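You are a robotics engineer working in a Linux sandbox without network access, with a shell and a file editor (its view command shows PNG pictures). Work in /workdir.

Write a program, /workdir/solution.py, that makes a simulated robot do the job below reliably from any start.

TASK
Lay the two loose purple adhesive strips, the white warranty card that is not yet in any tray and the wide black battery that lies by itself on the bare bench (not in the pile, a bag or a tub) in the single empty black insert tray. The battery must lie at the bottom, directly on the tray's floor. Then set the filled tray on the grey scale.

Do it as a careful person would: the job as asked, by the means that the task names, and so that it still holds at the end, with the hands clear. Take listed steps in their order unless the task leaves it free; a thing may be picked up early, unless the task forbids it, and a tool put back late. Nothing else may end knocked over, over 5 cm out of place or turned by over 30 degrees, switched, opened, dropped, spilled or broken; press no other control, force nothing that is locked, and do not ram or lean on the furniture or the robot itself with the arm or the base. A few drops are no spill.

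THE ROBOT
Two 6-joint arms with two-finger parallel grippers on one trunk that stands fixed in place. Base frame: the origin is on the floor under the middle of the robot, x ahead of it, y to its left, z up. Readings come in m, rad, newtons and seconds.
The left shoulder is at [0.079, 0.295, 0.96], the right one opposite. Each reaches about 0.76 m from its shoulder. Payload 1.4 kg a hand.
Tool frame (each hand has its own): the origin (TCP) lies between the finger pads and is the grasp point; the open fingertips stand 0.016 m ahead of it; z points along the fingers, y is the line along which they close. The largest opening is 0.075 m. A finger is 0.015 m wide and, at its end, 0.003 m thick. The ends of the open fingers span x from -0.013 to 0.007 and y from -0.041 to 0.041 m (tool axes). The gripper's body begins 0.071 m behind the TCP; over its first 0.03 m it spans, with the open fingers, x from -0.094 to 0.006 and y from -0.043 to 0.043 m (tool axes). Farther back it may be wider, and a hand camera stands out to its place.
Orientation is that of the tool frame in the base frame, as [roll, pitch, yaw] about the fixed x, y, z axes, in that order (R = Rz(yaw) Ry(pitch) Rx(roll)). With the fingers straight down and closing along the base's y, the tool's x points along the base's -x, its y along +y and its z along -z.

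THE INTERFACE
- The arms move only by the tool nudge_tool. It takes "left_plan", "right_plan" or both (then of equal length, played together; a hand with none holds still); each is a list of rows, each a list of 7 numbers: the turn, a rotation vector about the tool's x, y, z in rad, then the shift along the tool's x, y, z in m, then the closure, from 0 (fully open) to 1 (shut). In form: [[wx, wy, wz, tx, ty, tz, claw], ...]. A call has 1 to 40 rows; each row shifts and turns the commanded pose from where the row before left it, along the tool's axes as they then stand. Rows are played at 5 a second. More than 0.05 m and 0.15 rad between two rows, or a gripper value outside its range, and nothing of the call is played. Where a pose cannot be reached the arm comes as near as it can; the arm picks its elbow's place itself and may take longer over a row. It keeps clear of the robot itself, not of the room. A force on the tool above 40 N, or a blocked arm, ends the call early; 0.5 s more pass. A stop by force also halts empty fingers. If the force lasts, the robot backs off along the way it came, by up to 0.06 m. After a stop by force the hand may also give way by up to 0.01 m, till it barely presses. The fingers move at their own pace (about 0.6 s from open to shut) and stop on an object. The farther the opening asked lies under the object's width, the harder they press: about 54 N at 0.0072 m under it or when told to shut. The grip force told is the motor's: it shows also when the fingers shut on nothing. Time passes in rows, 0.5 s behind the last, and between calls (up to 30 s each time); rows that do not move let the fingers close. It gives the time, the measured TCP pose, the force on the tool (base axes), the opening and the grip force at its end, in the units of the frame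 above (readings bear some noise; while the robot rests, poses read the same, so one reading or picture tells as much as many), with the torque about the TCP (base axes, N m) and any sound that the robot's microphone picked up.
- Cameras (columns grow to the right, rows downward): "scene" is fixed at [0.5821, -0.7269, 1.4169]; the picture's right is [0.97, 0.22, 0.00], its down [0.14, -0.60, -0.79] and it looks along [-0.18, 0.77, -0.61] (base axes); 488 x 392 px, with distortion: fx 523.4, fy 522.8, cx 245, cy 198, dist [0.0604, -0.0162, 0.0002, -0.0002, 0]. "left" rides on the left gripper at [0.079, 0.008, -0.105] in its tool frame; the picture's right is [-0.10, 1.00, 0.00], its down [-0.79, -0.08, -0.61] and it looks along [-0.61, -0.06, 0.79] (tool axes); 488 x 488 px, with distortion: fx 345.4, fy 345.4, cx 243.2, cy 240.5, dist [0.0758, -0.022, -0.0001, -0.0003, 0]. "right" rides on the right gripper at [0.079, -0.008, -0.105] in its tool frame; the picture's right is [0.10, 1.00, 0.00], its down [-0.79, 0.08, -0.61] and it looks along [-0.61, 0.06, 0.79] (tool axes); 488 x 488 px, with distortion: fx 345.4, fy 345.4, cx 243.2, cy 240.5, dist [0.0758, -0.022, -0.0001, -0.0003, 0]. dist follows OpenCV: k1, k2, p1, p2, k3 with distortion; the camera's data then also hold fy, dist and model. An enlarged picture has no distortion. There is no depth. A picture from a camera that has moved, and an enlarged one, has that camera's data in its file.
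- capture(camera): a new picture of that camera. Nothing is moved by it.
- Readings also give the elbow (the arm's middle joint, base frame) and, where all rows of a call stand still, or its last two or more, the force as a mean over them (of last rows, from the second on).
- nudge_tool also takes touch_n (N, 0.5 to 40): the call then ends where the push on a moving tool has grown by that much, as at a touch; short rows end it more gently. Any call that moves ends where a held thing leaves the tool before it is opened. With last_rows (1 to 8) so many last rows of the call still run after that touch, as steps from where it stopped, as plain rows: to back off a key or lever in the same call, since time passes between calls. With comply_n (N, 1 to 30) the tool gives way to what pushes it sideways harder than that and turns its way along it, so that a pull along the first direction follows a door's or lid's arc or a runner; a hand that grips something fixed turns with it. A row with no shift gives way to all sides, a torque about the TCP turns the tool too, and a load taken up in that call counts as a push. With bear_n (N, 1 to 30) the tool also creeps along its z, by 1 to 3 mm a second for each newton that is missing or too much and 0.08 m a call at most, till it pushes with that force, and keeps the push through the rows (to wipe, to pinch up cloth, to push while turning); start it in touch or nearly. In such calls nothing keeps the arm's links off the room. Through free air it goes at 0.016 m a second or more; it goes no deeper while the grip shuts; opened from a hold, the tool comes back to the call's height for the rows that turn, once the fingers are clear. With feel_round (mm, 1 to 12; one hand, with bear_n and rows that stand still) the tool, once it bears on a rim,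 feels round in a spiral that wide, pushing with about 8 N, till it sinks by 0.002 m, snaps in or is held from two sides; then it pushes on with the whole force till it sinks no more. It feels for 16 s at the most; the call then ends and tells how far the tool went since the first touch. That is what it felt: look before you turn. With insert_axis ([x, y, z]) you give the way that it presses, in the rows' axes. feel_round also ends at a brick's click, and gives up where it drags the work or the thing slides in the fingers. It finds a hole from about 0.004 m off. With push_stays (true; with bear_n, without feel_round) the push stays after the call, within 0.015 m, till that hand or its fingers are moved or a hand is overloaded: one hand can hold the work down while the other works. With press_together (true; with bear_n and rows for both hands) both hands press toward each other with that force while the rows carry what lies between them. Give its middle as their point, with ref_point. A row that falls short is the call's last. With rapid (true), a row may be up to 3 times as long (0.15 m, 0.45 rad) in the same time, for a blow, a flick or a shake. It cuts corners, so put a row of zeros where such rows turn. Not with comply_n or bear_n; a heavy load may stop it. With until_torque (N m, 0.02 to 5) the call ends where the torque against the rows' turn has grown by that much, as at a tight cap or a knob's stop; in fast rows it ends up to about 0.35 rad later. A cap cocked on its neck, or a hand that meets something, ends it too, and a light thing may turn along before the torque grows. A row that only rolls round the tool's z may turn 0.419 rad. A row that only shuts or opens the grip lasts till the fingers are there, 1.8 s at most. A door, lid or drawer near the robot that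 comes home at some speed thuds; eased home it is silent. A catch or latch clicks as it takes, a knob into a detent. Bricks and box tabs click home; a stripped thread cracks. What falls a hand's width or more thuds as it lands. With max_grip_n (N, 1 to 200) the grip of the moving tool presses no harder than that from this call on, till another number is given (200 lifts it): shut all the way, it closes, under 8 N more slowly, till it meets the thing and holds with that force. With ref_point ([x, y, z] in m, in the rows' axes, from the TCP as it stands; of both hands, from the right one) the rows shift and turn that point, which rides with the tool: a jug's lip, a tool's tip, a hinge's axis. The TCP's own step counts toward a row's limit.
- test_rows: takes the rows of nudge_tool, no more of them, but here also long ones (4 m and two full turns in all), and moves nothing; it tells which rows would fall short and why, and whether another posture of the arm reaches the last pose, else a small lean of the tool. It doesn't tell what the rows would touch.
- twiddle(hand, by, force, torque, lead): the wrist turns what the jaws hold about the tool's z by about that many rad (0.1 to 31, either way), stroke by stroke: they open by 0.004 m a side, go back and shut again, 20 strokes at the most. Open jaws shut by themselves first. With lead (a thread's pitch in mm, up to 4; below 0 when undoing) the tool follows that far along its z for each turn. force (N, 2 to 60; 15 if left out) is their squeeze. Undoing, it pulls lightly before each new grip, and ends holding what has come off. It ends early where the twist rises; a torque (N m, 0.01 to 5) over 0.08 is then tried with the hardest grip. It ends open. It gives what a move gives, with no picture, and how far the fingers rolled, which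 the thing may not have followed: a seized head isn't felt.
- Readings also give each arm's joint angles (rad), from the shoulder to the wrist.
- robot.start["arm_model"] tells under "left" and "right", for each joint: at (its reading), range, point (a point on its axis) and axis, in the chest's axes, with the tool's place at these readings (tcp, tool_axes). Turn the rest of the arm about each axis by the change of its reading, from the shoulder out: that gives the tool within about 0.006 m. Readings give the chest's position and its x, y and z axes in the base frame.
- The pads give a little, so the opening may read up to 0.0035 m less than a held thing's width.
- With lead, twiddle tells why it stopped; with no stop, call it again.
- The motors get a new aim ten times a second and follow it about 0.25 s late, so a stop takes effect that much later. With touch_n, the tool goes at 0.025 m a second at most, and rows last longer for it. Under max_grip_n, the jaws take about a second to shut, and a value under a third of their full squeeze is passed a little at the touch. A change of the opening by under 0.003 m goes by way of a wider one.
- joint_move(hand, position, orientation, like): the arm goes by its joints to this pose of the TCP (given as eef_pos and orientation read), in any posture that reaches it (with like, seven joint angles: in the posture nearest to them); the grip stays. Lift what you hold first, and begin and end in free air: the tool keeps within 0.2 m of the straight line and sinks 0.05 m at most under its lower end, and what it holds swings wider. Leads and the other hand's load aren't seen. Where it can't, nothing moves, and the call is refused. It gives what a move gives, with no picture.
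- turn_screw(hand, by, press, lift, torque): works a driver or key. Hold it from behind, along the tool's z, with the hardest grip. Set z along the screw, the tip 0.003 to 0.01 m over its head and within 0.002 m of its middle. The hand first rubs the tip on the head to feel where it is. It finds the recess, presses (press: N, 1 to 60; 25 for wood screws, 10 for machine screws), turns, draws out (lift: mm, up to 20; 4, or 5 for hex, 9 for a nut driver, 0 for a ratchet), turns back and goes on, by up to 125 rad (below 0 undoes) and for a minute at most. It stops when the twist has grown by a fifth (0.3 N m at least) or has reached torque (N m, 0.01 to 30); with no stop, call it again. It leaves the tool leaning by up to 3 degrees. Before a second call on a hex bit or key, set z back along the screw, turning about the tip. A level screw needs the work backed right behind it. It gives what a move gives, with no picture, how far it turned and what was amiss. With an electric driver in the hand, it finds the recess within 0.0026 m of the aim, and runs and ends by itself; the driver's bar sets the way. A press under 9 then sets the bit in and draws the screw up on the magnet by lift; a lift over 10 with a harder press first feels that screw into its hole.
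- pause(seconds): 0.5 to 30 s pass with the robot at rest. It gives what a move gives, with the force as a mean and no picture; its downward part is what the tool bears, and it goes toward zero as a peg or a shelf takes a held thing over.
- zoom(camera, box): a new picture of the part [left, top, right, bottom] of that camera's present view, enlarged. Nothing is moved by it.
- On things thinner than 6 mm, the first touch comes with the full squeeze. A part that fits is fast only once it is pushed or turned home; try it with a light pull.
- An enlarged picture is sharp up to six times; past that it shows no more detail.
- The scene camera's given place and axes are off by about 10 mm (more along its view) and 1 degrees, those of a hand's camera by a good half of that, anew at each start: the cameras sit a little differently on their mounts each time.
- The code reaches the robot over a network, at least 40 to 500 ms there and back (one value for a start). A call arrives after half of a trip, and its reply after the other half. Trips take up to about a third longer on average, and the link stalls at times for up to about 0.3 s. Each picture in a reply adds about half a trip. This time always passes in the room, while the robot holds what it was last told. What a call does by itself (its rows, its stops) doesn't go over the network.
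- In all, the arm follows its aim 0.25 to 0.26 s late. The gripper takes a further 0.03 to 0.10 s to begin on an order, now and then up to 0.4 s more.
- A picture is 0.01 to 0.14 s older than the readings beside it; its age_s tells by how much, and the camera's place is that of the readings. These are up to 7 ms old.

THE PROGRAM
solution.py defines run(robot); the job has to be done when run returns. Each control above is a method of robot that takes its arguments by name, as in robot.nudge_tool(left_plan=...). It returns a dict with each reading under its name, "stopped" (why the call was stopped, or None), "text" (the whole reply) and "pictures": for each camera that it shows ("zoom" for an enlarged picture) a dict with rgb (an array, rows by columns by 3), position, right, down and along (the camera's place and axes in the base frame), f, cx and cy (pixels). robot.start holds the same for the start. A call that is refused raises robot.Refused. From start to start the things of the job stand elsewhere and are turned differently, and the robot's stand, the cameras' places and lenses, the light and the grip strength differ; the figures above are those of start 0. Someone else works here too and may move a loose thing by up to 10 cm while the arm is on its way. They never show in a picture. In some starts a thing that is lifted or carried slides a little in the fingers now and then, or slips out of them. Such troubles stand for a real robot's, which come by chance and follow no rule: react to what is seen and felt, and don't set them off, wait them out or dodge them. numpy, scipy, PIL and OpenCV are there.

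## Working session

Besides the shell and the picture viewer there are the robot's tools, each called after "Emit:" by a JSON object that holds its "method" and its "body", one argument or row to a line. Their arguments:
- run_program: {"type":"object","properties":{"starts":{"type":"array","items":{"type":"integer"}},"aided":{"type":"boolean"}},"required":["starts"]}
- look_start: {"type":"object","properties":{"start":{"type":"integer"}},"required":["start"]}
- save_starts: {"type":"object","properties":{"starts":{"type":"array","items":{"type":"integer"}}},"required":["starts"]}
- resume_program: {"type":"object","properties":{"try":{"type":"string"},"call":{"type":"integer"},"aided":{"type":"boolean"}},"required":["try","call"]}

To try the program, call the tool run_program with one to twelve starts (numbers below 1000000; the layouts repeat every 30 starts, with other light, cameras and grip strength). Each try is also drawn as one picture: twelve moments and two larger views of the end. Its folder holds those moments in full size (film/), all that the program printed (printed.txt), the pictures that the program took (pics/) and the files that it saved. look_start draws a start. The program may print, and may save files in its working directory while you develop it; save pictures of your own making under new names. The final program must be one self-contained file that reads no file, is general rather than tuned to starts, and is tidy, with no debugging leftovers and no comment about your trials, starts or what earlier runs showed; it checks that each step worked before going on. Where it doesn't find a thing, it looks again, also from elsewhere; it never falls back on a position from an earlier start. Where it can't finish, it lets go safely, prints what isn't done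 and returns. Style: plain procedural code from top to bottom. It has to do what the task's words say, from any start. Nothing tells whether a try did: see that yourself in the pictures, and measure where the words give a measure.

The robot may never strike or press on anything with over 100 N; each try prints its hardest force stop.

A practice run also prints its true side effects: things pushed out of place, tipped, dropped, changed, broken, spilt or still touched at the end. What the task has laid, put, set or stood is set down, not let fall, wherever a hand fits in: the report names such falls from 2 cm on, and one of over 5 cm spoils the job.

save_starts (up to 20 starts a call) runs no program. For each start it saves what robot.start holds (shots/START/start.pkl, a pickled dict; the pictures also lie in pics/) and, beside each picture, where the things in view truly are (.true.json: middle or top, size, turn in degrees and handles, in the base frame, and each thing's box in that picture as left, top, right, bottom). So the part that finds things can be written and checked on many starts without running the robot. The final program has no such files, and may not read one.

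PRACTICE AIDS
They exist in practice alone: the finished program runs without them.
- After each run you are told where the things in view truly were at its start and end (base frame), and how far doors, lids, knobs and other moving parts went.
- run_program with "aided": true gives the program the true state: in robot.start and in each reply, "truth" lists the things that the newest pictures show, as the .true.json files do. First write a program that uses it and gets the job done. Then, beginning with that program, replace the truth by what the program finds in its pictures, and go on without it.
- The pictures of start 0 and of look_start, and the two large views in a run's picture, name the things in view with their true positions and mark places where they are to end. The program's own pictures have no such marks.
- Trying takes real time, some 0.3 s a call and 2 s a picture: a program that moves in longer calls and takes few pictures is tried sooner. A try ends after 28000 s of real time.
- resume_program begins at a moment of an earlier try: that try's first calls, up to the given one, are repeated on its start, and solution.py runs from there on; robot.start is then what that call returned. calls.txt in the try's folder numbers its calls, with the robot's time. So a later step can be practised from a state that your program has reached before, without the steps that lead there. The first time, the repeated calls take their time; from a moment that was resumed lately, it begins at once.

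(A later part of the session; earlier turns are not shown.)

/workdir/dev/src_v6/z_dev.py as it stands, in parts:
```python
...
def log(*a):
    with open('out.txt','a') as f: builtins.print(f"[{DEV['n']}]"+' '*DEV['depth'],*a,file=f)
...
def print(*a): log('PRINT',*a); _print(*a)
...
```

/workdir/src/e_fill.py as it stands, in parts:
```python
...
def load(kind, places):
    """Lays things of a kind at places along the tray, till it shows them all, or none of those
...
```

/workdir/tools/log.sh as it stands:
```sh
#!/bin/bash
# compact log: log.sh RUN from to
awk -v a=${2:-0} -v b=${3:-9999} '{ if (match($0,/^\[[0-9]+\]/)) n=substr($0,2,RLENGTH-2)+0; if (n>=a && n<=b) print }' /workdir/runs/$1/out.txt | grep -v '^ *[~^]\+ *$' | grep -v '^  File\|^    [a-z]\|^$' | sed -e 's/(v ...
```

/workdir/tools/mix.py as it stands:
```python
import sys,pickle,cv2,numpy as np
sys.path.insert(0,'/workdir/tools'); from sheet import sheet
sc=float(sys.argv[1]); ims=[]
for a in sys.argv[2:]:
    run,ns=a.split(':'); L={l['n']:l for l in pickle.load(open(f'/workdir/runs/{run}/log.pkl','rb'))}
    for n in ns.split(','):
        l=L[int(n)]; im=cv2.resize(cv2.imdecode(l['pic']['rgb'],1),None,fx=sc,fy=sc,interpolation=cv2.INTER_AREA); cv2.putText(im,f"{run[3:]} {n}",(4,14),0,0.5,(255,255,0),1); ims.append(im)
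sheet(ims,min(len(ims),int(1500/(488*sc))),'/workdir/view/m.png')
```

Emit:
{"method": "run_program", "body": {
  "starts": [73,74,75,76,77,78,79,80,81,82,83,84],
  "aided": true
}}

```text
start 73: the program ran to its end; ended at 381 s after 234 calls; force stops 0; side effects: none; picture: runs/064_start73/film.png
truly, at the start (base frame, m): wide battery middle [0.445, -0.021, 0.762], turned -45.0 degrees; insert top [0.324, 0.115, 0.762], turned -45.0 degrees; adhesive strip middle [0.498, 0.145, 0.76], its own corners [[0.467, 0.139, 0.76], [0.486, 0.116, 0.76], [0.53, 0.151, 0.76], [0.511, 0.174, 0.76]], 100% lying open; adhesive strip middle [0.534, 0.117, 0.76], its own corners [[0.504, 0.106, 0.76], [0.527, 0.086, 0.76], [0.564, 0.128, 0.76], [0.541, 0.148, 0.76]], 100% lying open; warranty card middle [0.452, 0.198, 0.76], its own corners [[0.405, 0.191, 0.76], [0.454, 0.15, 0.76], [0.5, 0.205, 0.76], [0.451, 0.246, 0.76]], 100% lying open; insert tray middle [0.325, 0.113, 0.767], turned -45.0 degrees; check scale middle [0.634, -0.225, 0.769], turned -132.0 degrees; phone battery middle [0.531, 0.405, 0.821], turned -173.0 degrees; phone battery middle [0.533, 0.406, 0.816], turned -170.0 degrees; phone battery middle [0.532, 0.401, 0.807], turned -165.0 degrees; phone battery middle [0.533, 0.405, 0.812], turned -169.0 degrees; phone battery middle [0.535, 0.398, 0.794], turned -156.0 degrees; phone battery middle [0.536, 0.403, 0.798], turned -163.0 degrees; phone battery middle [0.536, 0.397, 0.789], turned -157.0 degrees; phone battery middle [0.536, 0.395, 0.785], turned -157.0 degrees; phone battery middle [0.535, 0.395, 0.78], turned -154.0 degrees
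truly, at the end (base frame, m): wide battery middle [0.636, -0.209, 0.782], turned -77.0 degrees; insert top [0.636, -0.207, 0.78], turned -77.0 degrees; adhesive strip middle [0.64, -0.224, 0.785], its own corners [[0.609, -0.215, 0.785], [0.615, -0.245, 0.785], [0.67, -0.233, 0.785], [0.664, -0.204, 0.785]], 100% lying open; adhesive strip middle [0.637, -0.195, 0.785], its own corners [[0.606, -0.19, 0.785], [0.616, -0.218, 0.785], [0.669, -0.201, 0.785], [0.659, -0.172, 0.785]], 100% lying open; warranty card middle [0.64, -0.208, 0.784], its own corners [[0.66, -0.164, 0.784], [0.599, -0.182, 0.784], [0.62, -0.251, 0.784], [0.681, -0.233, 0.784]], 100% lying open; insert tray middle [0.637, -0.209, 0.785], turned -77.0 degrees; check scale middle [0.634, -0.225, 0.769], turned -132.0 degrees; front filled anti-static bag middle [0.201, 0.67, 0.764]; check scale tare button middle [0.553, -0.221, 0.779], slid to -0.0 (shut 0.0, open 0.002); black blister tray middle [0.677, 0.487, 0.953], turned -74.0 degrees; black blister tray middle [0.679, 0.488, 0.98], turned -74.0 degrees; black blister tray middle [0.679, 0.489, 0.989], turned -73.0 degrees; black blister tray middle [0.68, 0.487, 0.944], turned -74.0 degrees; black blister tray middle [0.681, 0.489, 0.962], turned -74.0 degrees; black blister tray middle [0.681, 0.487, 0.998], turned -73.0 degrees; black blister tray middle [0.679, 0.489, 0.935], turned -75.0 degrees
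truly, parts that move: check scale tare button slides from 0 (shut) to 2 (open) mm: -0 at the start, -0 to -0 on the way, -0 at the end; long-cell contact arm turns from 0 (shut) to 108 (open) degrees: 108 at the start, 108 to 108 on the way, 108 at the end
The filled tray stands on the scale.

start 74: the program ran to its end; ended at 544 s after 254 calls; force stops 0; side effects: none; picture: runs/064_start74/film.png
truly, at the start (base frame, m): wide battery middle [0.516, -0.092, 0.762], turned -45.0 degrees; insert top [0.395, 0.044, 0.762], turned -45.0 degrees; adhesive strip middle [0.569, 0.074, 0.76], its own corners [[0.538, 0.068, 0.76], [0.557, 0.045, 0.76], [0.6, 0.08, 0.76], [0.582, 0.104, 0.76]], 100% lying open; adhesive strip middle [0.605, 0.046, 0.76], its own corners [[0.575, 0.035, 0.76], [0.598, 0.015, 0.76], [0.634, 0.057, 0.76], [0.612, 0.077, 0.76]], 100% lying open; warranty card middle [0.523, 0.127, 0.76], its own corners [[0.476, 0.12, 0.76], [0.525, 0.079, 0.76], [0.571, 0.134, 0.76], [0.522, 0.175, 0.76]], 100% lying open; insert tray middle [0.396, 0.042, 0.767], turned -45.0 degrees; check scale middle [0.687, -0.343, 0.769], turned 121.0 degrees; phone battery middle [0.601, 0.334, 0.821], turned -173.0 degrees; phone battery middle [0.603, 0.33, 0.807], turned -165.0 degrees; phone battery middle [0.606, 0.327, 0.794], turned -156.0 degrees; phone battery middle [0.607, 0.326, 0.789], turned -157.0 degrees; phone battery middle [0.607, 0.324, 0.785], turned -157.0 degrees; phone battery middle [0.606, 0.324, 0.78], turned -154.0 degrees; phone battery middle [0.606, 0.322, 0.776], turned -151.0 degrees; phone battery middle [0.606, 0.322, 0.771], turned -150.0 degrees; phone battery middle [0.608, 0.368, 0.825], turned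 -89.0 degrees
truly, at the end (base frame, m): wide battery middle [0.681, -0.349, 0.782], turned -31.0 degrees; insert top [0.68, -0.348, 0.78], turned -32.0 degrees; adhesive strip middle [0.662, -0.34, 0.785], its own corners [[0.636, -0.357, 0.785], [0.662, -0.372, 0.785], [0.689, -0.323, 0.785], [0.663, -0.308, 0.785]], 100% lying open; adhesive strip middle [0.691, -0.357, 0.785], its own corners [[0.666, -0.376, 0.785], [0.693, -0.388, 0.785], [0.717, -0.338, 0.785], [0.689, -0.325, 0.785]], 100% lying open; warranty card middle [0.674, -0.346, 0.784], its own corners [[0.692, -0.391, 0.784], [0.72, -0.334, 0.784], [0.656, -0.302, 0.785], [0.627, -0.359, 0.784]], 100% lying open; insert tray middle [0.682, -0.349, 0.785], turned -32.0 degrees; check scale middle [0.687, -0.343, 0.769], turned 121.0 degrees; phone battery middle [0.601, 0.334, 0.821], turned -173.0 degrees; phone battery middle [0.603, 0.33, 0.807], turned -165.0 degrees; phone battery middle [0.606, 0.327, 0.794], turned -156.0 degrees; phone battery middle [0.607, 0.326, 0.789], turned -157.0 degrees; phone battery middle [0.607, 0.324, 0.785], turned -157.0 degrees; phone battery middle [0.606, 0.324, 0.78], turned -154.0 degrees; phone battery middle [0.606, 0.322, 0.776], turned -151.0 degrees; phone battery middle [0.606, 0.322, 0.771], turned -150.0 degrees
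truly, parts that move: check scale tare button slides from 0 (shut) to 2 (open) mm: -0 at the start, -0 to -0 on the way, -0 at the end
The filled tray stands on the scale.

start 75: the program ran to its end; ended at 475 s after 290 calls; force stops 0; side effects: none; picture: runs/064_start75/film.png
truly, at the start (base frame, m): wide battery middle [0.445, -0.021, 0.762], turned -45.0 degrees; insert top [0.324, 0.115, 0.762], turned -45.0 degrees; adhesive strip middle [0.499, 0.145, 0.76], its own corners [[0.467, 0.139, 0.76], [0.486, 0.116, 0.76], [0.53, 0.151, 0.76], [0.511, 0.174, 0.76]], 100% lying open; adhesive strip middle [0.534, 0.117, 0.76], its own corners [[0.504, 0.105, 0.76], [0.527, 0.086, 0.76], [0.564, 0.128, 0.76], [0.541, 0.148, 0.76]], 100% lying open; warranty card middle [0.453, 0.198, 0.76], its own corners [[0.405, 0.191, 0.76], [0.454, 0.15, 0.76], [0.5, 0.205, 0.76], [0.451, 0.246, 0.76]], 100% lying open; insert tray middle [0.325, 0.113, 0.767], turned -45.0 degrees; check scale middle [0.593, -0.281, 0.769], turned 64.0 degrees; phone battery middle [0.531, 0.405, 0.821], turned -173.0 degrees; phone battery middle [0.533, 0.406, 0.816], turned -170.0 degrees; phone battery middle [0.532, 0.401, 0.807], turned -165.0 degrees; phone battery middle [0.533, 0.405, 0.812], turned -169.0 degrees; phone battery middle [0.536, 0.403, 0.803], turned -164.0 degrees; phone battery middle [0.535, 0.398, 0.794], turned -156.0 degrees; phone battery middle [0.536, 0.402, 0.798], turned -163.0 degrees; phone battery middle [0.536, 0.396, 0.789], turned -157.0 degrees; phone battery middle [0.536, 0.394, 0.785], turned -157.0 degrees
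truly, at the end (base frame, m): wide battery middle [0.592, -0.28, 0.782], turned -94.0 degrees; insert top [0.595, -0.277, 0.78], turned -94.0 degrees; adhesive strip middle [0.591, -0.299, 0.785], its own corners [[0.563, -0.282, 0.785], [0.562, -0.312, 0.785], [0.618, -0.315, 0.785], [0.619, -0.285, 0.785]], 100% lying open; adhesive strip middle [0.594, -0.268, 0.786], its own corners [[0.567, -0.251, 0.785], [0.565, -0.281, 0.785], [0.621, -0.285, 0.785], [0.623, -0.255, 0.785]], 100% lying open; warranty card middle [0.592, -0.282, 0.784], its own corners [[0.628, -0.25, 0.784], [0.565, -0.242, 0.784], [0.556, -0.313, 0.784], [0.619, -0.322, 0.784]], 100% lying open; insert tray middle [0.595, -0.279, 0.785], turned -94.0 degrees; check scale middle [0.593, -0.281, 0.769], turned 65.0 degrees; phone battery middle [0.531, 0.405, 0.821], turned -173.0 degrees; phone battery middle [0.537, 0.438, 0.825], turned -89.0 degrees; phone battery middle [0.533, 0.406, 0.816], turned -170.0 degrees; phone battery middle [0.533, 0.405, 0.812], turned -169.0 degrees; phone battery middle [0.532, 0.401, 0.807], turned -165.0 degrees; phone battery middle [0.536, 0.403, 0.803], turned -164.0 degrees; phone battery middle [0.536, 0.402, 0.798], turned -163.0 degrees; phone battery middle [0.535, 0.398, 0.794], turned -156.0 degrees; phone battery middle [0.536, 0.396, 0.789], turned -157.0 degrees
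truly, parts that move: check scale tare button slides from 0 (shut) to 2 (open) mm: -0 at the start, -0 to -0 on the way, -0 at the end
The filled tray stands on the scale.

start 76: the program ran to its end; ended at 399 s after 235 calls; force stops 0; side effects: none; picture: runs/064_start76/film.png
truly, at the start (base frame, m): wide battery middle [0.481, -0.057, 0.762], turned -45.0 degrees; insert top [0.359, 0.079, 0.762], turned -45.0 degrees; adhesive strip middle [0.534, 0.11, 0.76], its own corners [[0.503, 0.104, 0.76], [0.522, 0.08, 0.76], [0.565, 0.116, 0.76], [0.546, 0.139, 0.76]], 100% lying open; adhesive strip middle [0.569, 0.081, 0.76], its own corners [[0.54, 0.07, 0.76], [0.562, 0.05, 0.76], [0.599, 0.093, 0.76], [0.576, 0.112, 0.76]], 100% lying open; warranty card middle [0.488, 0.163, 0.76], its own corners [[0.44, 0.156, 0.76], [0.489, 0.114, 0.76], [0.536, 0.17, 0.76], [0.487, 0.211, 0.76]], 100% lying open; insert tray middle [0.361, 0.078, 0.767], turned -45.0 degrees; check scale middle [0.66, -0.303, 0.769], turned -55.0 degrees; check scale tare button middle [0.638, -0.381, 0.779], slid to -0.0 (shut 0.0, open 0.002); phone battery middle [0.566, 0.37, 0.821], turned -173.0 degrees; phone battery middle [0.568, 0.37, 0.816], turned -170.0 degrees; phone battery middle [0.567, 0.366, 0.807], turned -165.0 degrees; phone battery middle [0.569, 0.369, 0.812], turned -169.0 degrees; phone battery middle [0.571, 0.367, 0.803], turned -164.0 degrees; phone battery middle [0.571, 0.363, 0.794], turned -156.0 degrees; phone battery middle [0.571, 0.367, 0.798], turned -163.0 degrees; phone battery middle [0.571, 0.361, 0.789], turned -157.0 degrees
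truly, at the end (base frame, m): wide battery middle [0.656, -0.292, 0.782], turned -21.0 degrees; insert top [0.662, -0.292, 0.78], turned -21.0 degrees; adhesive strip middle [0.648, -0.288, 0.785], its own corners [[0.624, -0.309, 0.785], [0.652, -0.319, 0.785], [0.672, -0.267, 0.785], [0.644, -0.256, 0.785]], 100% lying open; adhesive strip middle [0.68, -0.299, 0.785], its own corners [[0.655, -0.319, 0.785], [0.683, -0.33, 0.785], [0.704, -0.279, 0.785], [0.677, -0.267, 0.785]], 100% lying open; warranty card middle [0.66, -0.292, 0.785], its own corners [[0.64, -0.248, 0.785], [0.615, -0.307, 0.785], [0.681, -0.335, 0.785], [0.706, -0.277, 0.784]], 100% lying open; insert tray middle [0.664, -0.293, 0.785], turned -21.0 degrees; check scale middle [0.66, -0.303, 0.769], turned -55.0 degrees; front filled anti-static bag middle [0.237, 0.634, 0.764]; phone battery middle [0.566, 0.37, 0.821], turned -173.0 degrees; phone battery middle [0.573, 0.403, 0.825], turned -89.0 degrees; phone battery middle [0.568, 0.37, 0.816], turned -170.0 degrees; phone battery middle [0.569, 0.369, 0.812], turned -169.0 degrees; phone battery middle [0.567, 0.366, 0.807], turned -165.0 degrees; phone battery middle [0.571, 0.367, 0.803], turned -164.0 degrees; phone battery middle [0.571, 0.367, 0.798], turned -163.0 degrees; phone battery middle [0.571, 0.363, 0.794], turned -156.0 degrees
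truly, parts that move: check scale tare button slides from 0 (shut) to 2 (open) mm: -0 at the start, -0 to -0 on the way, -0 at the end
The filled tray stands on the scale.

start 77: the program ran to its end; ended at 598 s after 288 calls; force stops 0; side effects: none; picture: runs/064_start77/film.png
truly, at the start (base frame, m): wide battery middle [0.481, -0.057, 0.762], turned -45.0 degrees; insert top [0.359, 0.079, 0.762], turned -45.0 degrees; adhesive strip middle [0.534, 0.11, 0.76], its own corners [[0.503, 0.104, 0.76], [0.522, 0.08, 0.76], [0.565, 0.116, 0.76], [0.546, 0.139, 0.76]], 100% lying open; adhesive strip middle [0.569, 0.081, 0.76], its own corners [[0.54, 0.07, 0.76], [0.562, 0.05, 0.76], [0.599, 0.093, 0.76], [0.576, 0.112, 0.76]], 100% lying open; warranty card middle [0.488, 0.163, 0.76], its own corners [[0.44, 0.156, 0.76], [0.489, 0.114, 0.76], [0.536, 0.17, 0.76], [0.487, 0.211, 0.76]], 100% lying open; insert tray middle [0.361, 0.078, 0.767], turned -45.0 degrees; check scale middle [0.61, -0.285, 0.769], turned -104.0 degrees; check scale tare button middle [0.537, -0.32, 0.779], slid to -0.0 (shut 0.0, open 0.002); returns tub middle [0.661, 0.011, 0.785], turned -45.0 degrees; phone battery middle [0.645, 0.027, 0.765], turned 45.0 degrees; phone battery middle [0.677, -0.006, 0.765], turned 46.0 degrees; rejects tub middle [0.76, -0.088, 0.785], turned -45.0 degrees; phone battery middle [0.566, 0.37, 0.821], turned -173.0 degrees; phone battery middle [0.568, 0.37, 0.816], turned -170.0 degrees
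truly, at the end (base frame, m): wide battery middle [0.616, -0.266, 0.782], turned -50.0 degrees; insert top [0.615, -0.267, 0.78], turned -50.0 degrees; adhesive strip middle [0.626, -0.283, 0.785], its own corners [[0.596, -0.294, 0.785], [0.618, -0.314, 0.785], [0.656, -0.273, 0.785], [0.634, -0.253, 0.785]], 100% lying open; adhesive strip middle [0.605, -0.26, 0.785], its own corners [[0.574, -0.265, 0.785], [0.592, -0.289, 0.785], [0.636, -0.255, 0.785], [0.618, -0.231, 0.785]], 100% lying open; warranty card middle [0.614, -0.268, 0.784], its own corners [[0.616, -0.22, 0.785], [0.567, -0.262, 0.784], [0.613, -0.317, 0.784], [0.662, -0.275, 0.785]], 100% lying open; insert tray middle [0.617, -0.268, 0.785], turned -50.0 degrees; check scale middle [0.61, -0.285, 0.769], turned -104.0 degrees; check scale tare button middle [0.537, -0.32, 0.779], slid to -0.0 (shut 0.0, open 0.002)
truly, parts that move: check scale tare button slides from 0 (shut) to 2 (open) mm: -0 at the start, -0 to -0 on the way, -0 at the end; long-cell contact arm turns from 0 (shut) to 108 (open) degrees: 108 at the start, 108 to 108 on the way, 108 at the end
The filled tray stands on the scale.

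start 78: the program ran to its end; ended at 456 s after 301 calls; force stops 0; side effects: none; picture: runs/064_start78/film.png
truly, at the start (base frame, m): wide battery middle [0.481, -0.056, 0.762], turned -45.0 degrees; insert top [0.359, 0.079, 0.762], turned -45.0 degrees; adhesive strip middle [0.534, 0.11, 0.76], its own corners [[0.503, 0.104, 0.76], [0.522, 0.081, 0.76], [0.565, 0.116, 0.76], [0.546, 0.139, 0.76]], 100% lying open; adhesive strip middle [0.569, 0.082, 0.76], its own corners [[0.54, 0.07, 0.76], [0.562, 0.051, 0.76], [0.599, 0.093, 0.76], [0.576, 0.113, 0.76]], 100% lying open; warranty card middle [0.488, 0.163, 0.76], its own corners [[0.44, 0.156, 0.76], [0.489, 0.115, 0.76], [0.535, 0.17, 0.76], [0.486, 0.211, 0.76]], 100% lying open; insert tray middle [0.361, 0.078, 0.767], turned -45.0 degrees; check scale middle [0.653, -0.274, 0.769], turned 34.0 degrees; phone battery middle [0.566, 0.37, 0.821], turned -173.0 degrees; phone battery middle [0.568, 0.37, 0.816], turned -170.0 degrees; phone battery middle [0.569, 0.369, 0.812], turned -169.0 degrees; phone battery middle [0.571, 0.359, 0.785], turned -157.0 degrees; phone battery middle [0.571, 0.358, 0.776], turned -151.0 degrees; short battery middle [0.566, 0.415, 0.789], turned -67.0 degrees; short battery middle [0.569, 0.415, 0.785], turned -66.0 degrees; short battery middle [0.571, 0.416, 0.78], turned -64.0 degrees; short battery middle [0.572, 0.417, 0.776], turned -61.0 degrees
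truly, at the end (base frame, m): wide battery middle [0.631, -0.282, 0.782], turned -73.0 degrees; insert top [0.629, -0.278, 0.78], turned -73.0 degrees; adhesive strip middle [0.624, -0.264, 0.786], its own corners [[0.593, -0.258, 0.785], [0.602, -0.287, 0.785], [0.656, -0.27, 0.788], [0.646, -0.241, 0.787]], 100% lying open; adhesive strip middle [0.632, -0.256, 0.786], its own corners [[0.605, -0.272, 0.785], [0.603, -0.242, 0.785], [0.658, -0.239, 0.788], [0.66, -0.269, 0.788]], 100% lying open; warranty card middle [0.629, -0.267, 0.784], its own corners [[0.651, -0.224, 0.784], [0.589, -0.241, 0.784], [0.608, -0.31, 0.784], [0.67, -0.293, 0.784]], 100% lying open; insert tray middle [0.63, -0.28, 0.785], turned -73.0 degrees; check scale middle [0.653, -0.274, 0.769], turned 34.0 degrees; phone battery middle [0.571, 0.359, 0.785], turned -157.0 degrees; phone battery middle [0.571, 0.358, 0.776], turned -151.0 degrees; black blister tray middle [0.715, 0.452, 0.944], turned -74.0 degrees; black blister tray middle [0.713, 0.45, 0.908], turned -74.0 degrees; black blister tray middle [0.716, 0.451, 0.926], turned -74.0 degrees; black blister tray middle [0.715, 0.453, 0.917], turned -74.0 degrees; black blister tray middle [0.714, 0.45, 0.899], turned -74.0 degrees; black blister tray middle [0.713, 0.449, 0.881], turned -74.0 degrees; black blister tray middle [0.713, 0.453, 0.872], turned -74.0 degrees
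truly, parts that move: check scale tare button slides from 0 (shut) to 2 (open) mm: -0 at the start, -0 to -0 on the way, -0 at the end; long-cell contact arm turns from 0 (shut) to 108 (open) degrees: 108 at the start, 108 to 108 on the way, 108 at the end
No loose strip is left, though one does not show in the tray.
The tray stands on the scale, but the camera cannot confirm both strips in it.

start 79: the program ran to its end; ended at 436 s after 246 calls; force stops 0; side effects: none; picture: runs/064_start79/film.png
truly, at the start (base frame, m): wide battery middle [0.481, 0.014, 0.762], turned -45.0 degrees; insert top [0.359, 0.15, 0.762], turned -45.0 degrees; adhesive strip middle [0.534, 0.181, 0.76], its own corners [[0.503, 0.175, 0.76], [0.521, 0.151, 0.76], [0.565, 0.187, 0.76], [0.546, 0.21, 0.76]], 100% lying open; adhesive strip middle [0.569, 0.152, 0.76], its own corners [[0.539, 0.141, 0.76], [0.562, 0.121, 0.76], [0.599, 0.164, 0.76], [0.576, 0.183, 0.76]], 100% lying open; warranty card middle [0.488, 0.234, 0.76], its own corners [[0.44, 0.227, 0.76], [0.489, 0.185, 0.76], [0.535, 0.241, 0.76], [0.486, 0.282, 0.76]], 100% lying open; insert tray middle [0.361, 0.149, 0.767], turned -45.0 degrees; check scale middle [0.631, -0.195, 0.769], turned 100.0 degrees; phone battery middle [0.566, 0.441, 0.821], turned -173.0 degrees; phone battery middle [0.567, 0.437, 0.807], turned -165.0 degrees; phone battery middle [0.572, 0.474, 0.825], turned -89.0 degrees; short battery middle [0.567, 0.492, 0.821], turned -81.0 degrees; short battery middle [0.564, 0.49, 0.807], turned -75.0 degrees; short battery middle [0.564, 0.487, 0.794], turned -67.0 degrees; short battery middle [0.57, 0.493, 0.816], turned -81.0 degrees; short battery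 middle [0.567, 0.49, 0.803], turned -74.0 degrees; short battery middle [0.566, 0.486, 0.789], turned -67.0 degrees
truly, at the end (base frame, m): wide battery middle [0.616, -0.209, 0.782], turned -42.0 degrees; insert top [0.614, -0.212, 0.78], turned -41.0 degrees; adhesive strip middle [0.627, -0.223, 0.785], its own corners [[0.597, -0.235, 0.785], [0.62, -0.254, 0.785], [0.656, -0.212, 0.785], [0.634, -0.193, 0.785]], 100% lying open; adhesive strip middle [0.614, -0.202, 0.785], its own corners [[0.584, -0.212, 0.785], [0.605, -0.233, 0.785], [0.645, -0.193, 0.785], [0.623, -0.172, 0.785]], 100% lying open; warranty card middle [0.625, -0.215, 0.784], its own corners [[0.625, -0.167, 0.784], [0.577, -0.209, 0.784], [0.625, -0.263, 0.784], [0.673, -0.221, 0.784]], 100% lying open; insert tray middle [0.616, -0.213, 0.785], turned -41.0 degrees; check scale middle [0.631, -0.195, 0.769], turned 100.0 degrees; phone battery middle [0.566, 0.441, 0.821], turned -173.0 degrees; phone battery middle [0.567, 0.437, 0.807], turned -165.0 degrees
truly, parts that move: check scale tare button slides from 0 (shut) to 2 (open) mm: -0 at the start, -0 to -0 on the way, -0 at the end; long-cell contact arm turns from 0 (shut) to 108 (open) degrees: 108 at the start, 108 to 108 on the way, 108 at the end
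The filled tray stands on the scale.

start 80: the program ran to its end; ended at 469 s after 258 calls; force stops 0; side effects: none; picture: runs/064_start80/film.png
truly, at the start (base frame, m): wide battery middle [0.481, -0.057, 0.762], turned -45.0 degrees; insert top [0.359, 0.079, 0.762], turned -45.0 degrees; adhesive strip middle [0.534, 0.11, 0.76], its own corners [[0.503, 0.104, 0.76], [0.522, 0.08, 0.76], [0.565, 0.116, 0.76], [0.546, 0.139, 0.76]], 100% lying open; adhesive strip middle [0.569, 0.081, 0.76], its own corners [[0.54, 0.07, 0.76], [0.562, 0.05, 0.76], [0.599, 0.093, 0.76], [0.576, 0.112, 0.76]], 100% lying open; warranty card middle [0.488, 0.163, 0.76], its own corners [[0.44, 0.156, 0.76], [0.489, 0.114, 0.76], [0.536, 0.17, 0.76], [0.487, 0.211, 0.76]], 100% lying open; insert tray middle [0.361, 0.078, 0.767], turned -45.0 degrees; check scale middle [0.61, -0.258, 0.769], turned -162.0 degrees; check scale tare button middle [0.542, -0.214, 0.779], slid to -0.0 (shut 0.0, open 0.002); phone battery middle [0.566, 0.37, 0.821], turned -173.0 degrees; phone battery middle [0.568, 0.37, 0.816], turned -170.0 degrees; phone battery middle [0.567, 0.366, 0.807], turned -165.0 degrees; phone battery middle [0.569, 0.369, 0.812], turned -169.0 degrees; phone battery middle [0.571, 0.363, 0.794], turned -156.0 degrees; phone battery middle [0.571, 0.367, 0.798], turned -163.0 degrees; phone battery middle [0.573, 0.403, 0.825], turned -89.0 degrees; phone battery middle [0.568, 0.365, 0.767], turned -147.0 degrees
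truly, at the end (base frame, m): wide battery middle [0.605, -0.269, 0.782], turned -111.0 degrees; insert top [0.605, -0.269, 0.78], turned -111.0 degrees; adhesive strip middle [0.598, -0.284, 0.785], its own corners [[0.577, -0.259, 0.785], [0.566, -0.287, 0.785], [0.618, -0.308, 0.785], [0.629, -0.28, 0.785]], 100% lying open; adhesive strip middle [0.607, -0.254, 0.785], its own corners [[0.587, -0.229, 0.785], [0.576, -0.257, 0.785], [0.628, -0.278, 0.785], [0.639, -0.25, 0.785]], 100% lying open; warranty card middle [0.604, -0.265, 0.785], its own corners [[0.647, -0.243, 0.785], [0.587, -0.22, 0.784], [0.562, -0.288, 0.784], [0.621, -0.31, 0.784]], 100% lying open; insert tray middle [0.604, -0.271, 0.785], turned -111.0 degrees; check scale middle [0.61, -0.258, 0.769], turned -162.0 degrees; check scale tare button middle [0.542, -0.214, 0.779], slid to -0.0 (shut 0.0, open 0.002)
truly, parts that move: check scale tare button slides from 0 (shut) to 2 (open) mm: -0 at the start, -0 to -0 on the way, -0 at the end; long-cell contact arm turns from 0 (shut) to 108 (open) degrees: 108 at the start, 108 to 108 on the way, 108 at the end; test key slides from 0 (shut) to 2 (open) mm: -0 at the start, -0 to -0 on the way, -0 at the end; short-cell contact arm turns from 0 (shut) to 108 (open) degrees: 108 at the start, 108 to 108 on the way, 108 at the end
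The filled tray stands on the scale.

start 81: the program ran to its end; ended at 456 s after 272 calls; force stops 0; side effects: none; picture: runs/064_start81/film.png
truly, at the start (base frame, m): wide battery middle [0.516, -0.092, 0.762], turned -45.0 degrees; insert top [0.395, 0.044, 0.762], turned -45.0 degrees; adhesive strip middle [0.569, 0.074, 0.76], its own corners [[0.538, 0.068, 0.76], [0.557, 0.045, 0.76], [0.6, 0.08, 0.76], [0.582, 0.104, 0.76]], 100% lying open; adhesive strip middle [0.605, 0.046, 0.76], its own corners [[0.575, 0.035, 0.76], [0.598, 0.015, 0.76], [0.634, 0.058, 0.76], [0.612, 0.077, 0.76]], 100% lying open; warranty card middle [0.523, 0.127, 0.76], its own corners [[0.476, 0.12, 0.76], [0.525, 0.079, 0.76], [0.571, 0.135, 0.76], [0.522, 0.176, 0.76]], 100% lying open; insert tray middle [0.396, 0.043, 0.767], turned -45.0 degrees; check scale middle [0.656, -0.274, 0.769], turned 116.0 degrees; phone battery middle [0.601, 0.335, 0.821], turned -173.0 degrees; phone battery middle [0.603, 0.335, 0.816], turned -170.0 degrees; phone battery middle [0.603, 0.33, 0.807], turned -165.0 degrees; phone battery middle [0.604, 0.334, 0.812], turned -169.0 degrees; phone battery middle [0.606, 0.332, 0.803], turned -164.0 degrees; phone battery middle [0.606, 0.328, 0.794], turned -156.0 degrees; phone battery middle [0.606, 0.332, 0.798], turned -163.0 degrees; phone battery middle [0.606, 0.326, 0.789], turned -157.0 degrees; phone battery middle [0.607, 0.324, 0.785], turned -157.0 degrees
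truly, at the end (base frame, m): wide battery middle [0.652, -0.277, 0.782], turned -28.0 degrees; insert top [0.65, -0.278, 0.78], turned -28.0 degrees; adhesive strip middle [0.663, -0.286, 0.785], its own corners [[0.637, -0.303, 0.785], [0.663, -0.317, 0.785], [0.689, -0.268, 0.785], [0.663, -0.254, 0.785]], 100% lying open; adhesive strip middle [0.632, -0.273, 0.785], its own corners [[0.604, -0.288, 0.785], [0.629, -0.304, 0.785], [0.66, -0.258, 0.785], [0.635, -0.241, 0.785]], 100% lying open; warranty card middle [0.646, -0.285, 0.784], its own corners [[0.632, -0.239, 0.784], [0.599, -0.293, 0.784], [0.66, -0.331, 0.784], [0.694, -0.277, 0.784]], 100% lying open; insert tray middle [0.652, -0.279, 0.785], turned -28.0 degrees; check scale middle [0.656, -0.274, 0.769], turned 116.0 degrees; front filled anti-static bag middle [0.272, 0.599, 0.764]; adhesive strip middle [0.44, 0.646, 0.803], its own corners [[0.411, 0.635, 0.803], [0.433, 0.615, 0.803], [0.47, 0.658, 0.803], [0.447, 0.677, 0.803]], 100% lying open; insert tray middle [0.483, 0.616, 0.807], turned -49.0 degrees; insert tray middle [0.483, 0.614, 0.794], turned -50.0 degrees; warranty card middle [0.485, 0.625, 0.803], its own corners [[0.485, 0.673, 0.803], [0.437, 0.63, 0.803], [0.486, 0.577, 0.803], [0.533, 0.62, 0.803]], 100% lying open; insert tray middle [0.482, 0.612, 0.78], turned -49.0 degrees; short battery middle [0.603, 0.386, 0.821], turned -81.0 degrees; phone battery middle [0.608, 0.368, 0.825], turned -89.0 degrees; insert tray middle [0.482, 0.61, 0.767], turned -50.0 degrees
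truly, parts that move: check scale tare button slides from 0 (shut) to 2 (open) mm: -0 at the start, -0 to -0 on the way, -0 at the end
The filled tray stands on the scale.

start 82: the program ran to its end; ended at 482 s after 290 calls; force stops 0; side effects: none; picture: runs/064_start82/film.png
truly, at the start (base frame, m): wide battery middle [0.516, -0.092, 0.762], turned -45.0 degrees; insert top [0.395, 0.044, 0.762], turned -45.0 degrees; adhesive strip middle [0.569, 0.074, 0.76], its own corners [[0.538, 0.068, 0.76], [0.557, 0.045, 0.76], [0.6, 0.08, 0.76], [0.582, 0.104, 0.76]], 100% lying open; adhesive strip middle [0.605, 0.046, 0.76], its own corners [[0.575, 0.035, 0.76], [0.598, 0.015, 0.76], [0.634, 0.057, 0.76], [0.612, 0.077, 0.76]], 100% lying open; warranty card middle [0.523, 0.127, 0.76], its own corners [[0.476, 0.12, 0.76], [0.525, 0.079, 0.76], [0.571, 0.134, 0.76], [0.522, 0.175, 0.76]], 100% lying open; insert tray middle [0.396, 0.042, 0.767], turned -45.0 degrees; check scale middle [0.637, -0.316, 0.769], turned -121.0 degrees; check scale tare button middle [0.557, -0.328, 0.779], slid to -0.0 (shut 0.0, open 0.002); phone battery middle [0.68, -0.008, 0.765], turned 45.0 degrees; returns tub middle [0.697, -0.025, 0.785], turned -45.0 degrees; phone battery middle [0.601, 0.334, 0.821], turned -173.0 degrees; phone battery middle [0.713, -0.041, 0.765], turned 46.0 degrees; phone battery middle [0.604, 0.335, 0.816], turned -170.0 degrees; phone battery middle [0.603, 0.33, 0.807], turned -165.0 degrees; phone battery middle [0.604, 0.334, 0.812], turned -169.0 degrees; phone battery middle [0.606, 0.327, 0.794], turned -156.0 degrees
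truly, at the end (base frame, m): wide battery middle [0.656, -0.317, 0.782], turned -67.0 degrees; insert top [0.646, -0.32, 0.78], turned -67.0 degrees; adhesive strip middle [0.65, -0.331, 0.786], its own corners [[0.618, -0.327, 0.785], [0.63, -0.355, 0.785], [0.681, -0.334, 0.785], [0.67, -0.306, 0.785]], 100% lying open; adhesive strip middle [0.644, -0.317, 0.785], its own corners [[0.612, -0.315, 0.785], [0.624, -0.343, 0.785], [0.675, -0.32, 0.785], [0.663, -0.292, 0.785]], 100% lying open; warranty card middle [0.647, -0.33, 0.784], its own corners [[0.664, -0.285, 0.785], [0.604, -0.309, 0.784], [0.631, -0.376, 0.784], [0.69, -0.352, 0.784]], 100% lying open; insert tray middle [0.646, -0.322, 0.785], turned -67.0 degrees; check scale middle [0.637, -0.316, 0.769], turned -121.0 degrees; front filled anti-static bag middle [0.272, 0.599, 0.764]; check scale tare button middle [0.557, -0.328, 0.779], slid to -0.0 (shut 0.0, open 0.002); phone battery middle [0.601, 0.334, 0.821], turned -173.0 degrees; phone battery middle [0.604, 0.335, 0.816], turned -170.0 degrees; phone battery middle [0.604, 0.334, 0.812], turned -169.0 degrees; phone battery middle [0.603, 0.33, 0.807], turned -165.0 degrees; filled anti-static bag middle [0.36, 0.703, 0.764]; filled anti-static bag middle [0.247, 0.71, 0.764]; phone battery middle [0.606, 0.327, 0.794], turned -156.0 degrees
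truly, parts that move: check scale tare button slides from 0 (shut) to 2 (open) mm: -0 at the start, -0 to -0 on the way, -0 at the end
No loose strip is left, though one does not show in the tray.
The filled tray stands on the scale.

start 83: the program ran to its end; ended at 393 s after 238 calls; force stops 0; side effects: none; picture: runs/064_start83/film.png
truly, at the start (base frame, m): wide battery middle [0.445, -0.021, 0.762], turned -45.0 degrees; insert top [0.324, 0.115, 0.762], turned -45.0 degrees; adhesive strip middle [0.499, 0.145, 0.76], its own corners [[0.467, 0.139, 0.76], [0.486, 0.116, 0.76], [0.53, 0.151, 0.76], [0.511, 0.174, 0.76]], 100% lying open; adhesive strip middle [0.534, 0.117, 0.76], its own corners [[0.504, 0.105, 0.76], [0.527, 0.086, 0.76], [0.564, 0.128, 0.76], [0.541, 0.148, 0.76]], 100% lying open; warranty card middle [0.453, 0.198, 0.76], its own corners [[0.405, 0.191, 0.76], [0.454, 0.15, 0.76], [0.5, 0.205, 0.76], [0.451, 0.246, 0.76]], 100% lying open; insert tray middle [0.325, 0.113, 0.767], turned -45.0 degrees; check scale middle [0.605, -0.19, 0.769], turned 134.0 degrees; check scale tare button middle [0.614, -0.109, 0.779], slid to -0.0 (shut 0.0, open 0.002); phone battery middle [0.531, 0.405, 0.821], turned -173.0 degrees; phone battery middle [0.533, 0.406, 0.816], turned -170.0 degrees; phone battery middle [0.532, 0.401, 0.807], turned -165.0 degrees; phone battery middle [0.533, 0.405, 0.812], turned -169.0 degrees; phone battery middle [0.536, 0.403, 0.803], turned -164.0 degrees; phone battery middle [0.535, 0.398, 0.794], turned -156.0 degrees; phone battery middle [0.536, 0.402, 0.798], turned -163.0 degrees; phone battery middle [0.536, 0.396, 0.789], turned -157.0 degrees
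truly, at the end (base frame, m): wide battery middle [0.574, -0.201, 0.782], turned -51.0 degrees; insert top [0.575, -0.198, 0.78], turned -52.0 degrees; adhesive strip middle [0.58, -0.211, 0.785], its own corners [[0.549, -0.215, 0.785], [0.565, -0.24, 0.785], [0.612, -0.208, 0.785], [0.595, -0.183, 0.785]], 100% lying open; adhesive strip middle [0.564, -0.19, 0.785], its own corners [[0.533, -0.194, 0.785], [0.55, -0.219, 0.785], [0.596, -0.186, 0.785], [0.578, -0.161, 0.785]], 100% lying open; warranty card middle [0.573, -0.202, 0.784], its own corners [[0.583, -0.155, 0.784], [0.527, -0.186, 0.784], [0.562, -0.249, 0.784], [0.618, -0.218, 0.784]], 100% lying open; insert tray middle [0.576, -0.199, 0.785], turned -52.0 degrees; check scale middle [0.605, -0.19, 0.769], turned 134.0 degrees; phone battery middle [0.536, 0.393, 0.776], turned -151.0 degrees; black blister tray middle [0.677, 0.487, 0.953], turned -74.0 degrees; black blister tray middle [0.679, 0.487, 0.98], turned -74.0 degrees; black blister tray middle [0.68, 0.487, 0.944], turned -74.0 degrees; black blister tray middle [0.681, 0.489, 0.962], turned -74.0 degrees; black blister tray middle [0.679, 0.488, 0.935], turned -75.0 degrees; black blister tray middle [0.682, 0.488, 0.971], turned -74.0 degrees; black blister tray middle [0.678, 0.485, 0.908], turned -74.0 degrees; black blister tray middle [0.68, 0.486, 0.926], turned -74.0 degrees
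truly, parts that move: check scale tare button slides from 0 (shut) to 2 (open) mm: -0 at the start, -0 to -0 on the way, -0 at the end; long-cell contact arm turns from 0 (shut) to 108 (open) degrees: 108 at the start, 108 to 108 on the way, 108 at the end
The filled tray stands on the scale.

start 84: the program ran to its end; ended at 566 s after 329 calls; force stops 0; side effects: none; picture: runs/064_start84/film.png
truly, at the start (base frame, m): wide battery middle [0.481, -0.057, 0.762], turned -45.0 degrees; insert top [0.359, 0.079, 0.762], turned -45.0 degrees; adhesive strip middle [0.534, 0.11, 0.76], its own corners [[0.503, 0.104, 0.76], [0.522, 0.08, 0.76], [0.565, 0.116, 0.76], [0.546, 0.139, 0.76]], 100% lying open; adhesive strip middle [0.569, 0.081, 0.76], its own corners [[0.54, 0.07, 0.76], [0.562, 0.05, 0.76], [0.599, 0.093, 0.76], [0.576, 0.112, 0.76]], 100% lying open; warranty card middle [0.488, 0.163, 0.76], its own corners [[0.44, 0.156, 0.76], [0.489, 0.114, 0.76], [0.536, 0.17, 0.76], [0.487, 0.211, 0.76]], 100% lying open; insert tray middle [0.361, 0.078, 0.767], turned -45.0 degrees; check scale middle [0.58, -0.266, 0.769], turned -132.0 degrees; check scale tare button middle [0.499, -0.262, 0.779], slid to -0.0 (shut 0.0, open 0.002); returns tub middle [0.661, 0.011, 0.785], turned -45.0 degrees; phone battery middle [0.645, 0.027, 0.765], turned 45.0 degrees; phone battery middle [0.677, -0.006, 0.765], turned 46.0 degrees; phone battery middle [0.566, 0.37, 0.821], turned -173.0 degrees; phone battery middle [0.568, 0.37, 0.816], turned -170.0 degrees; phone battery middle [0.567, 0.366, 0.807], turned -165.0 degrees; phone battery middle [0.569, 0.369, 0.812], turned -169.0 degrees; phone battery middle [0.571, 0.367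, 0.803], turned -164.0 degrees
truly, at the end (base frame, m): wide battery middle [0.584, -0.255, 0.782], turned -79.0 degrees; insert top [0.584, -0.257, 0.78], turned -79.0 degrees; adhesive strip middle [0.587, -0.281, 0.785], its own corners [[0.559, -0.297, 0.785], [0.559, -0.267, 0.785], [0.615, -0.266, 0.785], [0.615, -0.296, 0.785]], 100% lying open; adhesive strip middle [0.581, -0.245, 0.785], its own corners [[0.55, -0.236, 0.785], [0.556, -0.265, 0.785], [0.611, -0.255, 0.785], [0.605, -0.225, 0.785]], 100% lying open; warranty card middle [0.585, -0.261, 0.784], its own corners [[0.61, -0.22, 0.784], [0.547, -0.231, 0.784], [0.56, -0.302, 0.784], [0.623, -0.291, 0.784]], 100% lying open; insert tray middle [0.585, -0.259, 0.785], turned -79.0 degrees; check scale middle [0.58, -0.266, 0.769], turned -132.0 degrees; front filled anti-static bag middle [0.237, 0.634, 0.764]; check scale tare button middle [0.499, -0.262, 0.779], slid to -0.0 (shut 0.0, open 0.002); phone battery middle [0.566, 0.37, 0.821], turned -173.0 degrees; phone battery middle [0.573, 0.403, 0.825], turned -89.0 degrees; phone battery middle [0.568, 0.37, 0.816], turned -170.0 degrees; phone battery middle [0.569, 0.369, 0.812], turned -169.0 degrees; phone battery middle [0.567, 0.366, 0.807], turned -165.0 degrees; phone battery middle [0.571, 0.367, 0.803], turned -164.0 degrees; phone battery middle [0.571, 0.367, 0.798], turned -163.0 degrees
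truly, parts that move: check scale tare button slides from 0 (shut) to 2 (open) mm: -0 at the start, -0 to -0 on the way, -0 at the end
No loose strip is left, though one does not show in the tray.
The tray stands on the scale, but the camera cannot confirm both strips in it.
```

```bash
cd /workdir && python tools/sum.py runs/064_* | cut -c1-330
```

```text
start73 B19 p.75 in1 C54 L p.77 in1 S90 L in1 S125 in2 T187 w.42 onT OK end234 | tilt 1/44 1/44 3/37 3/36 | 
start74 B10 p.64 in1 C45 L p.79 in1 S94 L in1 S141 in2 T204 w.61 onT OK end254 | tilt 0/41 1/40 1/35 0/37 | 
start75 B15 p.81 in1 C48 L p.82 in1 S87 L in0 S116 in1 S150 in2 T233 w.52 onT OK end290 | tilt 2/48 1/47 4/33 5/31 | 
start76 B10 p.69 in1 C45 L p.74 in1 S86 in1 S126 in2 T190 w.64 onT OK end235 | tilt 1/43 1/39 2/34 2/35 | 
start77 B10 p.78 in1 C43 L p.79 in1 S81 in1 S115 in1 S144 re in2 T239 w.58 onT OK end288 | tilt 3/39 3/40 3/33 3/36 | 
start78 B19 p.72 in1 C57 L p.72 in1 S102 in0 S139 in1 p- p- p- CURL203 !!No loose strip is left, though one does not show in the tray. T249 w.54 onT OK end301 | tilt 1/40 1/39 2/37 2/36 | card 128->137 [-6,6,0]
start79 B10 p- in0 B18 p.64 in1 C59 p.76 in1 S99 in1 S135 in2 T201 w.50 onT OK end246 | tilt 2/36 2/35 3/29 3/35 | battery 10->13 [-63,-68,0]; card 156->167 [12,0,0]
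start80 B14 p.79 in1 C44 L p.75 in1 S89 in1 S127 in2 T201 w.72 onT OK end258 | tilt 0/41 2/36 1/36 2/39 | 
start81 B10 p.74 in1 C50 p.70 in1 S99 re in1 S151 in2 T227 w.57 onT OK end272 | tilt 1/38 1/41 1/38 1/38 | card 171->182 [-8,-2,0]
start82 B10 p.68 in1 C51 L p.69 in1 S92 in1 S135 in1 p- p- p- CURL202 !!No loose strip is left, though one does not show in the tray. T243 w.55 onT OK end290 | tilt 1/37 0/38 2/34 2/36 | battery 81->90 [6,7,0]; card 161->173 [6,-7,0]
start83 B10 p.73 in1 C45 p.79 in1 S85 in1 S123 in2 T188 w.60 onT OK end238 | tilt 2/35 2/35 2/34 2/33 | 
start84 B10 p.76 in1 C45 p.76 in1 S86 re in1 S133 in1 S173 in1 p- p- p- CURL243 !!No loose strip is left, though one does not show in the tray. T275 w.64 onT OK end329 | tilt 0/39 0/39 1/35 1/37 | 
```

```bash
cd /workdir && python tools/census.py strip runs/064_* | cut -c1-120; for r in 78 82 84; do grep -h "count_inside" runs/064_start$r/out.txt | cut -c1-60 | tr '\n' ' '; echo; done
```

```text
064_start73  105 h   2 off  1.4 lat  0.3 yaw  0.3 tilt 16 roll  0.7 F 6.5 un-0.39 n1 L held
064_start73  140 h   2 off  0.3 lat  0.6 yaw -0.0 tilt  8 roll  0.7 F 5.6 un 0.28 n1 - held
064_start74  119 h   2 off  1.0 lat -1.3 yaw -0.4 tilt 32 roll  0.4 F 7.2 un 0.24 n1 L held
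064_start74  151 h   1 off  2.3 lat  0.3 yaw  0.6 tilt 40 roll  0.2 F 7.2 un-0.03 n1 - held
064_start75  100 h   1 off  3.1 lat  0.5 yaw  0.1 tilt 18 roll  0.2 F 6.2 un-0.25 n1 L OUT -1,-6,0
064_start75  129 h   1 off  2.7 lat  0.9 yaw  0.3 tilt 18 roll  0.1 F 5.3 un 0.21 n1 - held
064_start75  164 h   1 off -0.2 lat -0.0 yaw  0.4 tilt  8 roll  0.0 F 6.0 un-0.18 n1 - held
064_start76  103 h   2 off  2.3 lat -0.6 yaw -0.1 tilt 18 roll  0.1 F 6.1 un 0.05 n1 - held
064_start76  141 h   2 off  2.1 lat -0.5 yaw  0.4 tilt 29 roll  0.3 F 5.9 un-0.37 n1 - held
064_start77   96 h   2 off  2.0 lat -1.3 yaw  0.2 tilt 26 roll  0.2 F 4.6 un 0.38 n1 - held
064_start77  124 h   2 off  1.1 lat -1.1 yaw  0.1 tilt 16 roll  0.1 F 5.5 un 0.29 n1 - OUT -16,-9,0
064_start77  173 h   2 off  2.3 lat -1.0 yaw  0.1 tilt  8 roll  0.0 F 6.3 un 0.31 n2 - held
064_start78  117 h   1 off  3.3 lat  0.6 yaw  0.3 tilt 28 roll -0.2 F 4.6 un-0.35 n1 - OUT 3,-1,21
064_start78  156 h   2 off  1.9 lat -0.3 yaw -0.3 tilt 18 roll -0.4 F 8.0 un 0.35 n1 - held
064_start79  114 h   2 off  1.4 lat  1.3 yaw  0.4 tilt 24 roll -0.1 F 6.3 un-0.05 n1 - held
064_start79  146 h   2 off  2.1 lat  0.8 yaw  0.2 tilt 14 roll  0.2 F 6.1 un-0.03 n1 - held
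064_start80  106 h   1 off  2.0 lat  1.0 yaw  0.8 tilt 30 roll  0.1 F 5.9 un-0.15 n1 - held
064_start80  142 h   2 off  1.2 lat  0.8 yaw  0.4 tilt 20 roll  0.2 F 5.4 un-0.13 n1 - held
064_start81  129 h   2 off  0.1 lat -0.7 yaw  0.0 tilt 36 roll  0.3 F 5.2 un 0.06 n2 - held
064_start81  161 h   2 off  1.5 lat  1.1 yaw  0.4 tilt 26 roll -0.2 F 6.2 un 0.04 n1 - held
064_start82  107 h   1 off  2.6 lat  0.0 yaw  1.1 tilt 39 roll  0.3 F 5.3 un-0.23 n1 - held
064_start82  149 h   2 off  1.9 lat  0.3 yaw  0.3 tilt 28 roll  0.5 F 6.3 un-0.14 n1 - held
064_start83  102 h   2 off  1.9 lat  0.3 yaw -0.2 tilt 20 roll  0.3 F 6.1 un 0.03 n1 - held
064_start83  136 h   2 off -1.8 lat  1.1 yaw -0.1 tilt 10 roll  0.2 F 5.9 un-0.08 n1 - held
064_start84  113 h   1 off -1.4 lat  0.7 yaw  0.4 tilt 28 roll -0.3 F 5.3 un-0.10 n2 - held
064_start84  147 h   2 off  1.8 lat -0.2 yaw -0.1 tilt 18 roll  0.0 F 4.7 un-0.09 n1 - OUT -21,-8,0
064_start84  195 h   1 off  0.0 lat  0.3 yaw -0.3 tilt  8 roll  0.0 F 5.1 un-1.10 n1 - held
[53]  < count_inside (left) = (1 None)  [100]  < count_inside (left) = (1 None)  [137]  < count_inside (left) = (0 None)  [176]  < count_inside (left) = (1 None)  
[49]  < count_inside (left) = (1 None)  [90]  < count_inside (left) = (1 None)  [133]  < count_inside (left) = (1 None)  [173]  < count_inside (left) = (1 None)  
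[43]  < count_inside (left) = (1 None)  [84]  < count_inside (left) = (1 None)  [131]  < count_inside (left) = (1 None)  [171]  < count_inside (left) = (1 None)  [214]  < count_inside (left) = (1 None)  
```

```bash
cd /workdir && tools/log.sh 064_start77 113 135 200 | grep -v "< look\|find"; tools/log.sh 064_start84 133 155 200 | grep -v "< look\|find";  tools/log.sh 064_start78 102 137 200 | grep -v "< look\|find"
```

```text
[113] < count_inside (1 None) 
[115] < tilt_for .279 
[115] > pick (left <strip .541,.102 y40 s1.01 m1.00 v1.0> .279 6)
[123] < press_evenly None tip=[.535,.101,.001] Fz=5.5 w=.0749 g=0
[124] < stand_by True 
[129] < left_behind False tip=[.538,.099,.037] Fz=-2.1 w=.0454 g=0
[129] < pick = True 
 TRUTH batt[0.36,0.08,.764] y-45 t0 stri[.517,.117,0.76] stri[.348,.088,.767] card[.358,.079,.766] tray[.361,.078,.767] y-45 t0
[129] > lay (left .279 .017)
[133] < tilt_for .314 
[133] > pick (left <strip .543,.110 y42 s1.02 m0.98 v1.0> .314 6)
[146] < press_evenly None tip=[.532,.105,.000] Fz=4.7 w=.0749 g=0
[147] < stand_by True 
[152] < left_behind False tip=[.533,.103,.031] Fz=-2.0 w=.0449 g=0
[152] < pick = True 
 TRUTH batt[.356,.082,.764] y-45 t0 stri[.514,.121,0.76] stri[.348,0.09,.767] card[.361,.078,.766] tray[0.36,.078,.767] y-45 t0
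[152] > lay (left .314 .017)
[102] < tilt_for .489 
[102] > pick (left <strip .577,.080 y50 s1.03 m0.95 v1.0> .489 6)
[116] < press_evenly None tip=[.567,.081,.000] Fz=4.6 w=.0749 g=0
[117] < stand_by True 
[122] < left_behind False tip=[.570,.079,.031] Fz=-1.4 w=.0453 g=0
[122] < pick = True 
 TRUTH batt[.365,.074,.764] y-45 t0 stri[.534,0.11,0.76] stri[.571,.079,.781] card[.362,0.08,.766] tray[0.36,.078,.767] y-45 t0
[122] > lay (left .489 -.017)
[134] < lay = None 
 TRUTH batt[.365,.074,.764] y-45 t0 stri[.534,0.11,0.76] stri[.352,.098,.768] card[.356,.086,.766] tray[0.36,.078,.767] y-45 t0
[137] < count_inside (0 None) 
```

```bash
cd /workdir && python tools/mix.py 0.6 064_start77:124,129 064_start84:147,152 064_start75:100 064_start78:122,137,176 064_start82:173 064_start84:214; python - <<'E'
import pickle
for r,ns in (('064_start77',(124,129)),('064_start84',(147,152))):
    L={l['n']:l for l in pickle.load(open(f'/workdir/runs/{r}/log.pkl','rb'))}
    for n in ns: print(r,n,[t['own_corners'] for t in L[n]['truth'] if t['name']=='adhesive strip' and t['centre'][0]>0.45])
E
```

```text
064_start77 124 [[[0.503, 0.104, 0.76], [0.522, 0.08, 0.76], [0.565, 0.116, 0.76], [0.546, 0.139, 0.76]]]
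064_start77 129 [[[0.488, 0.13, 0.76], [0.491, 0.1, 0.76], [0.547, 0.105, 0.76], [0.544, 0.135, 0.76]]]
064_start84 147 [[[0.503, 0.104, 0.76], [0.522, 0.08, 0.76], [0.565, 0.116, 0.76], [0.546, 0.139, 0.76]]]
064_start84 152 [[[0.546, 0.118, 0.76], [0.529, 0.093, 0.76], [0.483, 0.124, 0.76], [0.499, 0.149, 0.761]]]
```

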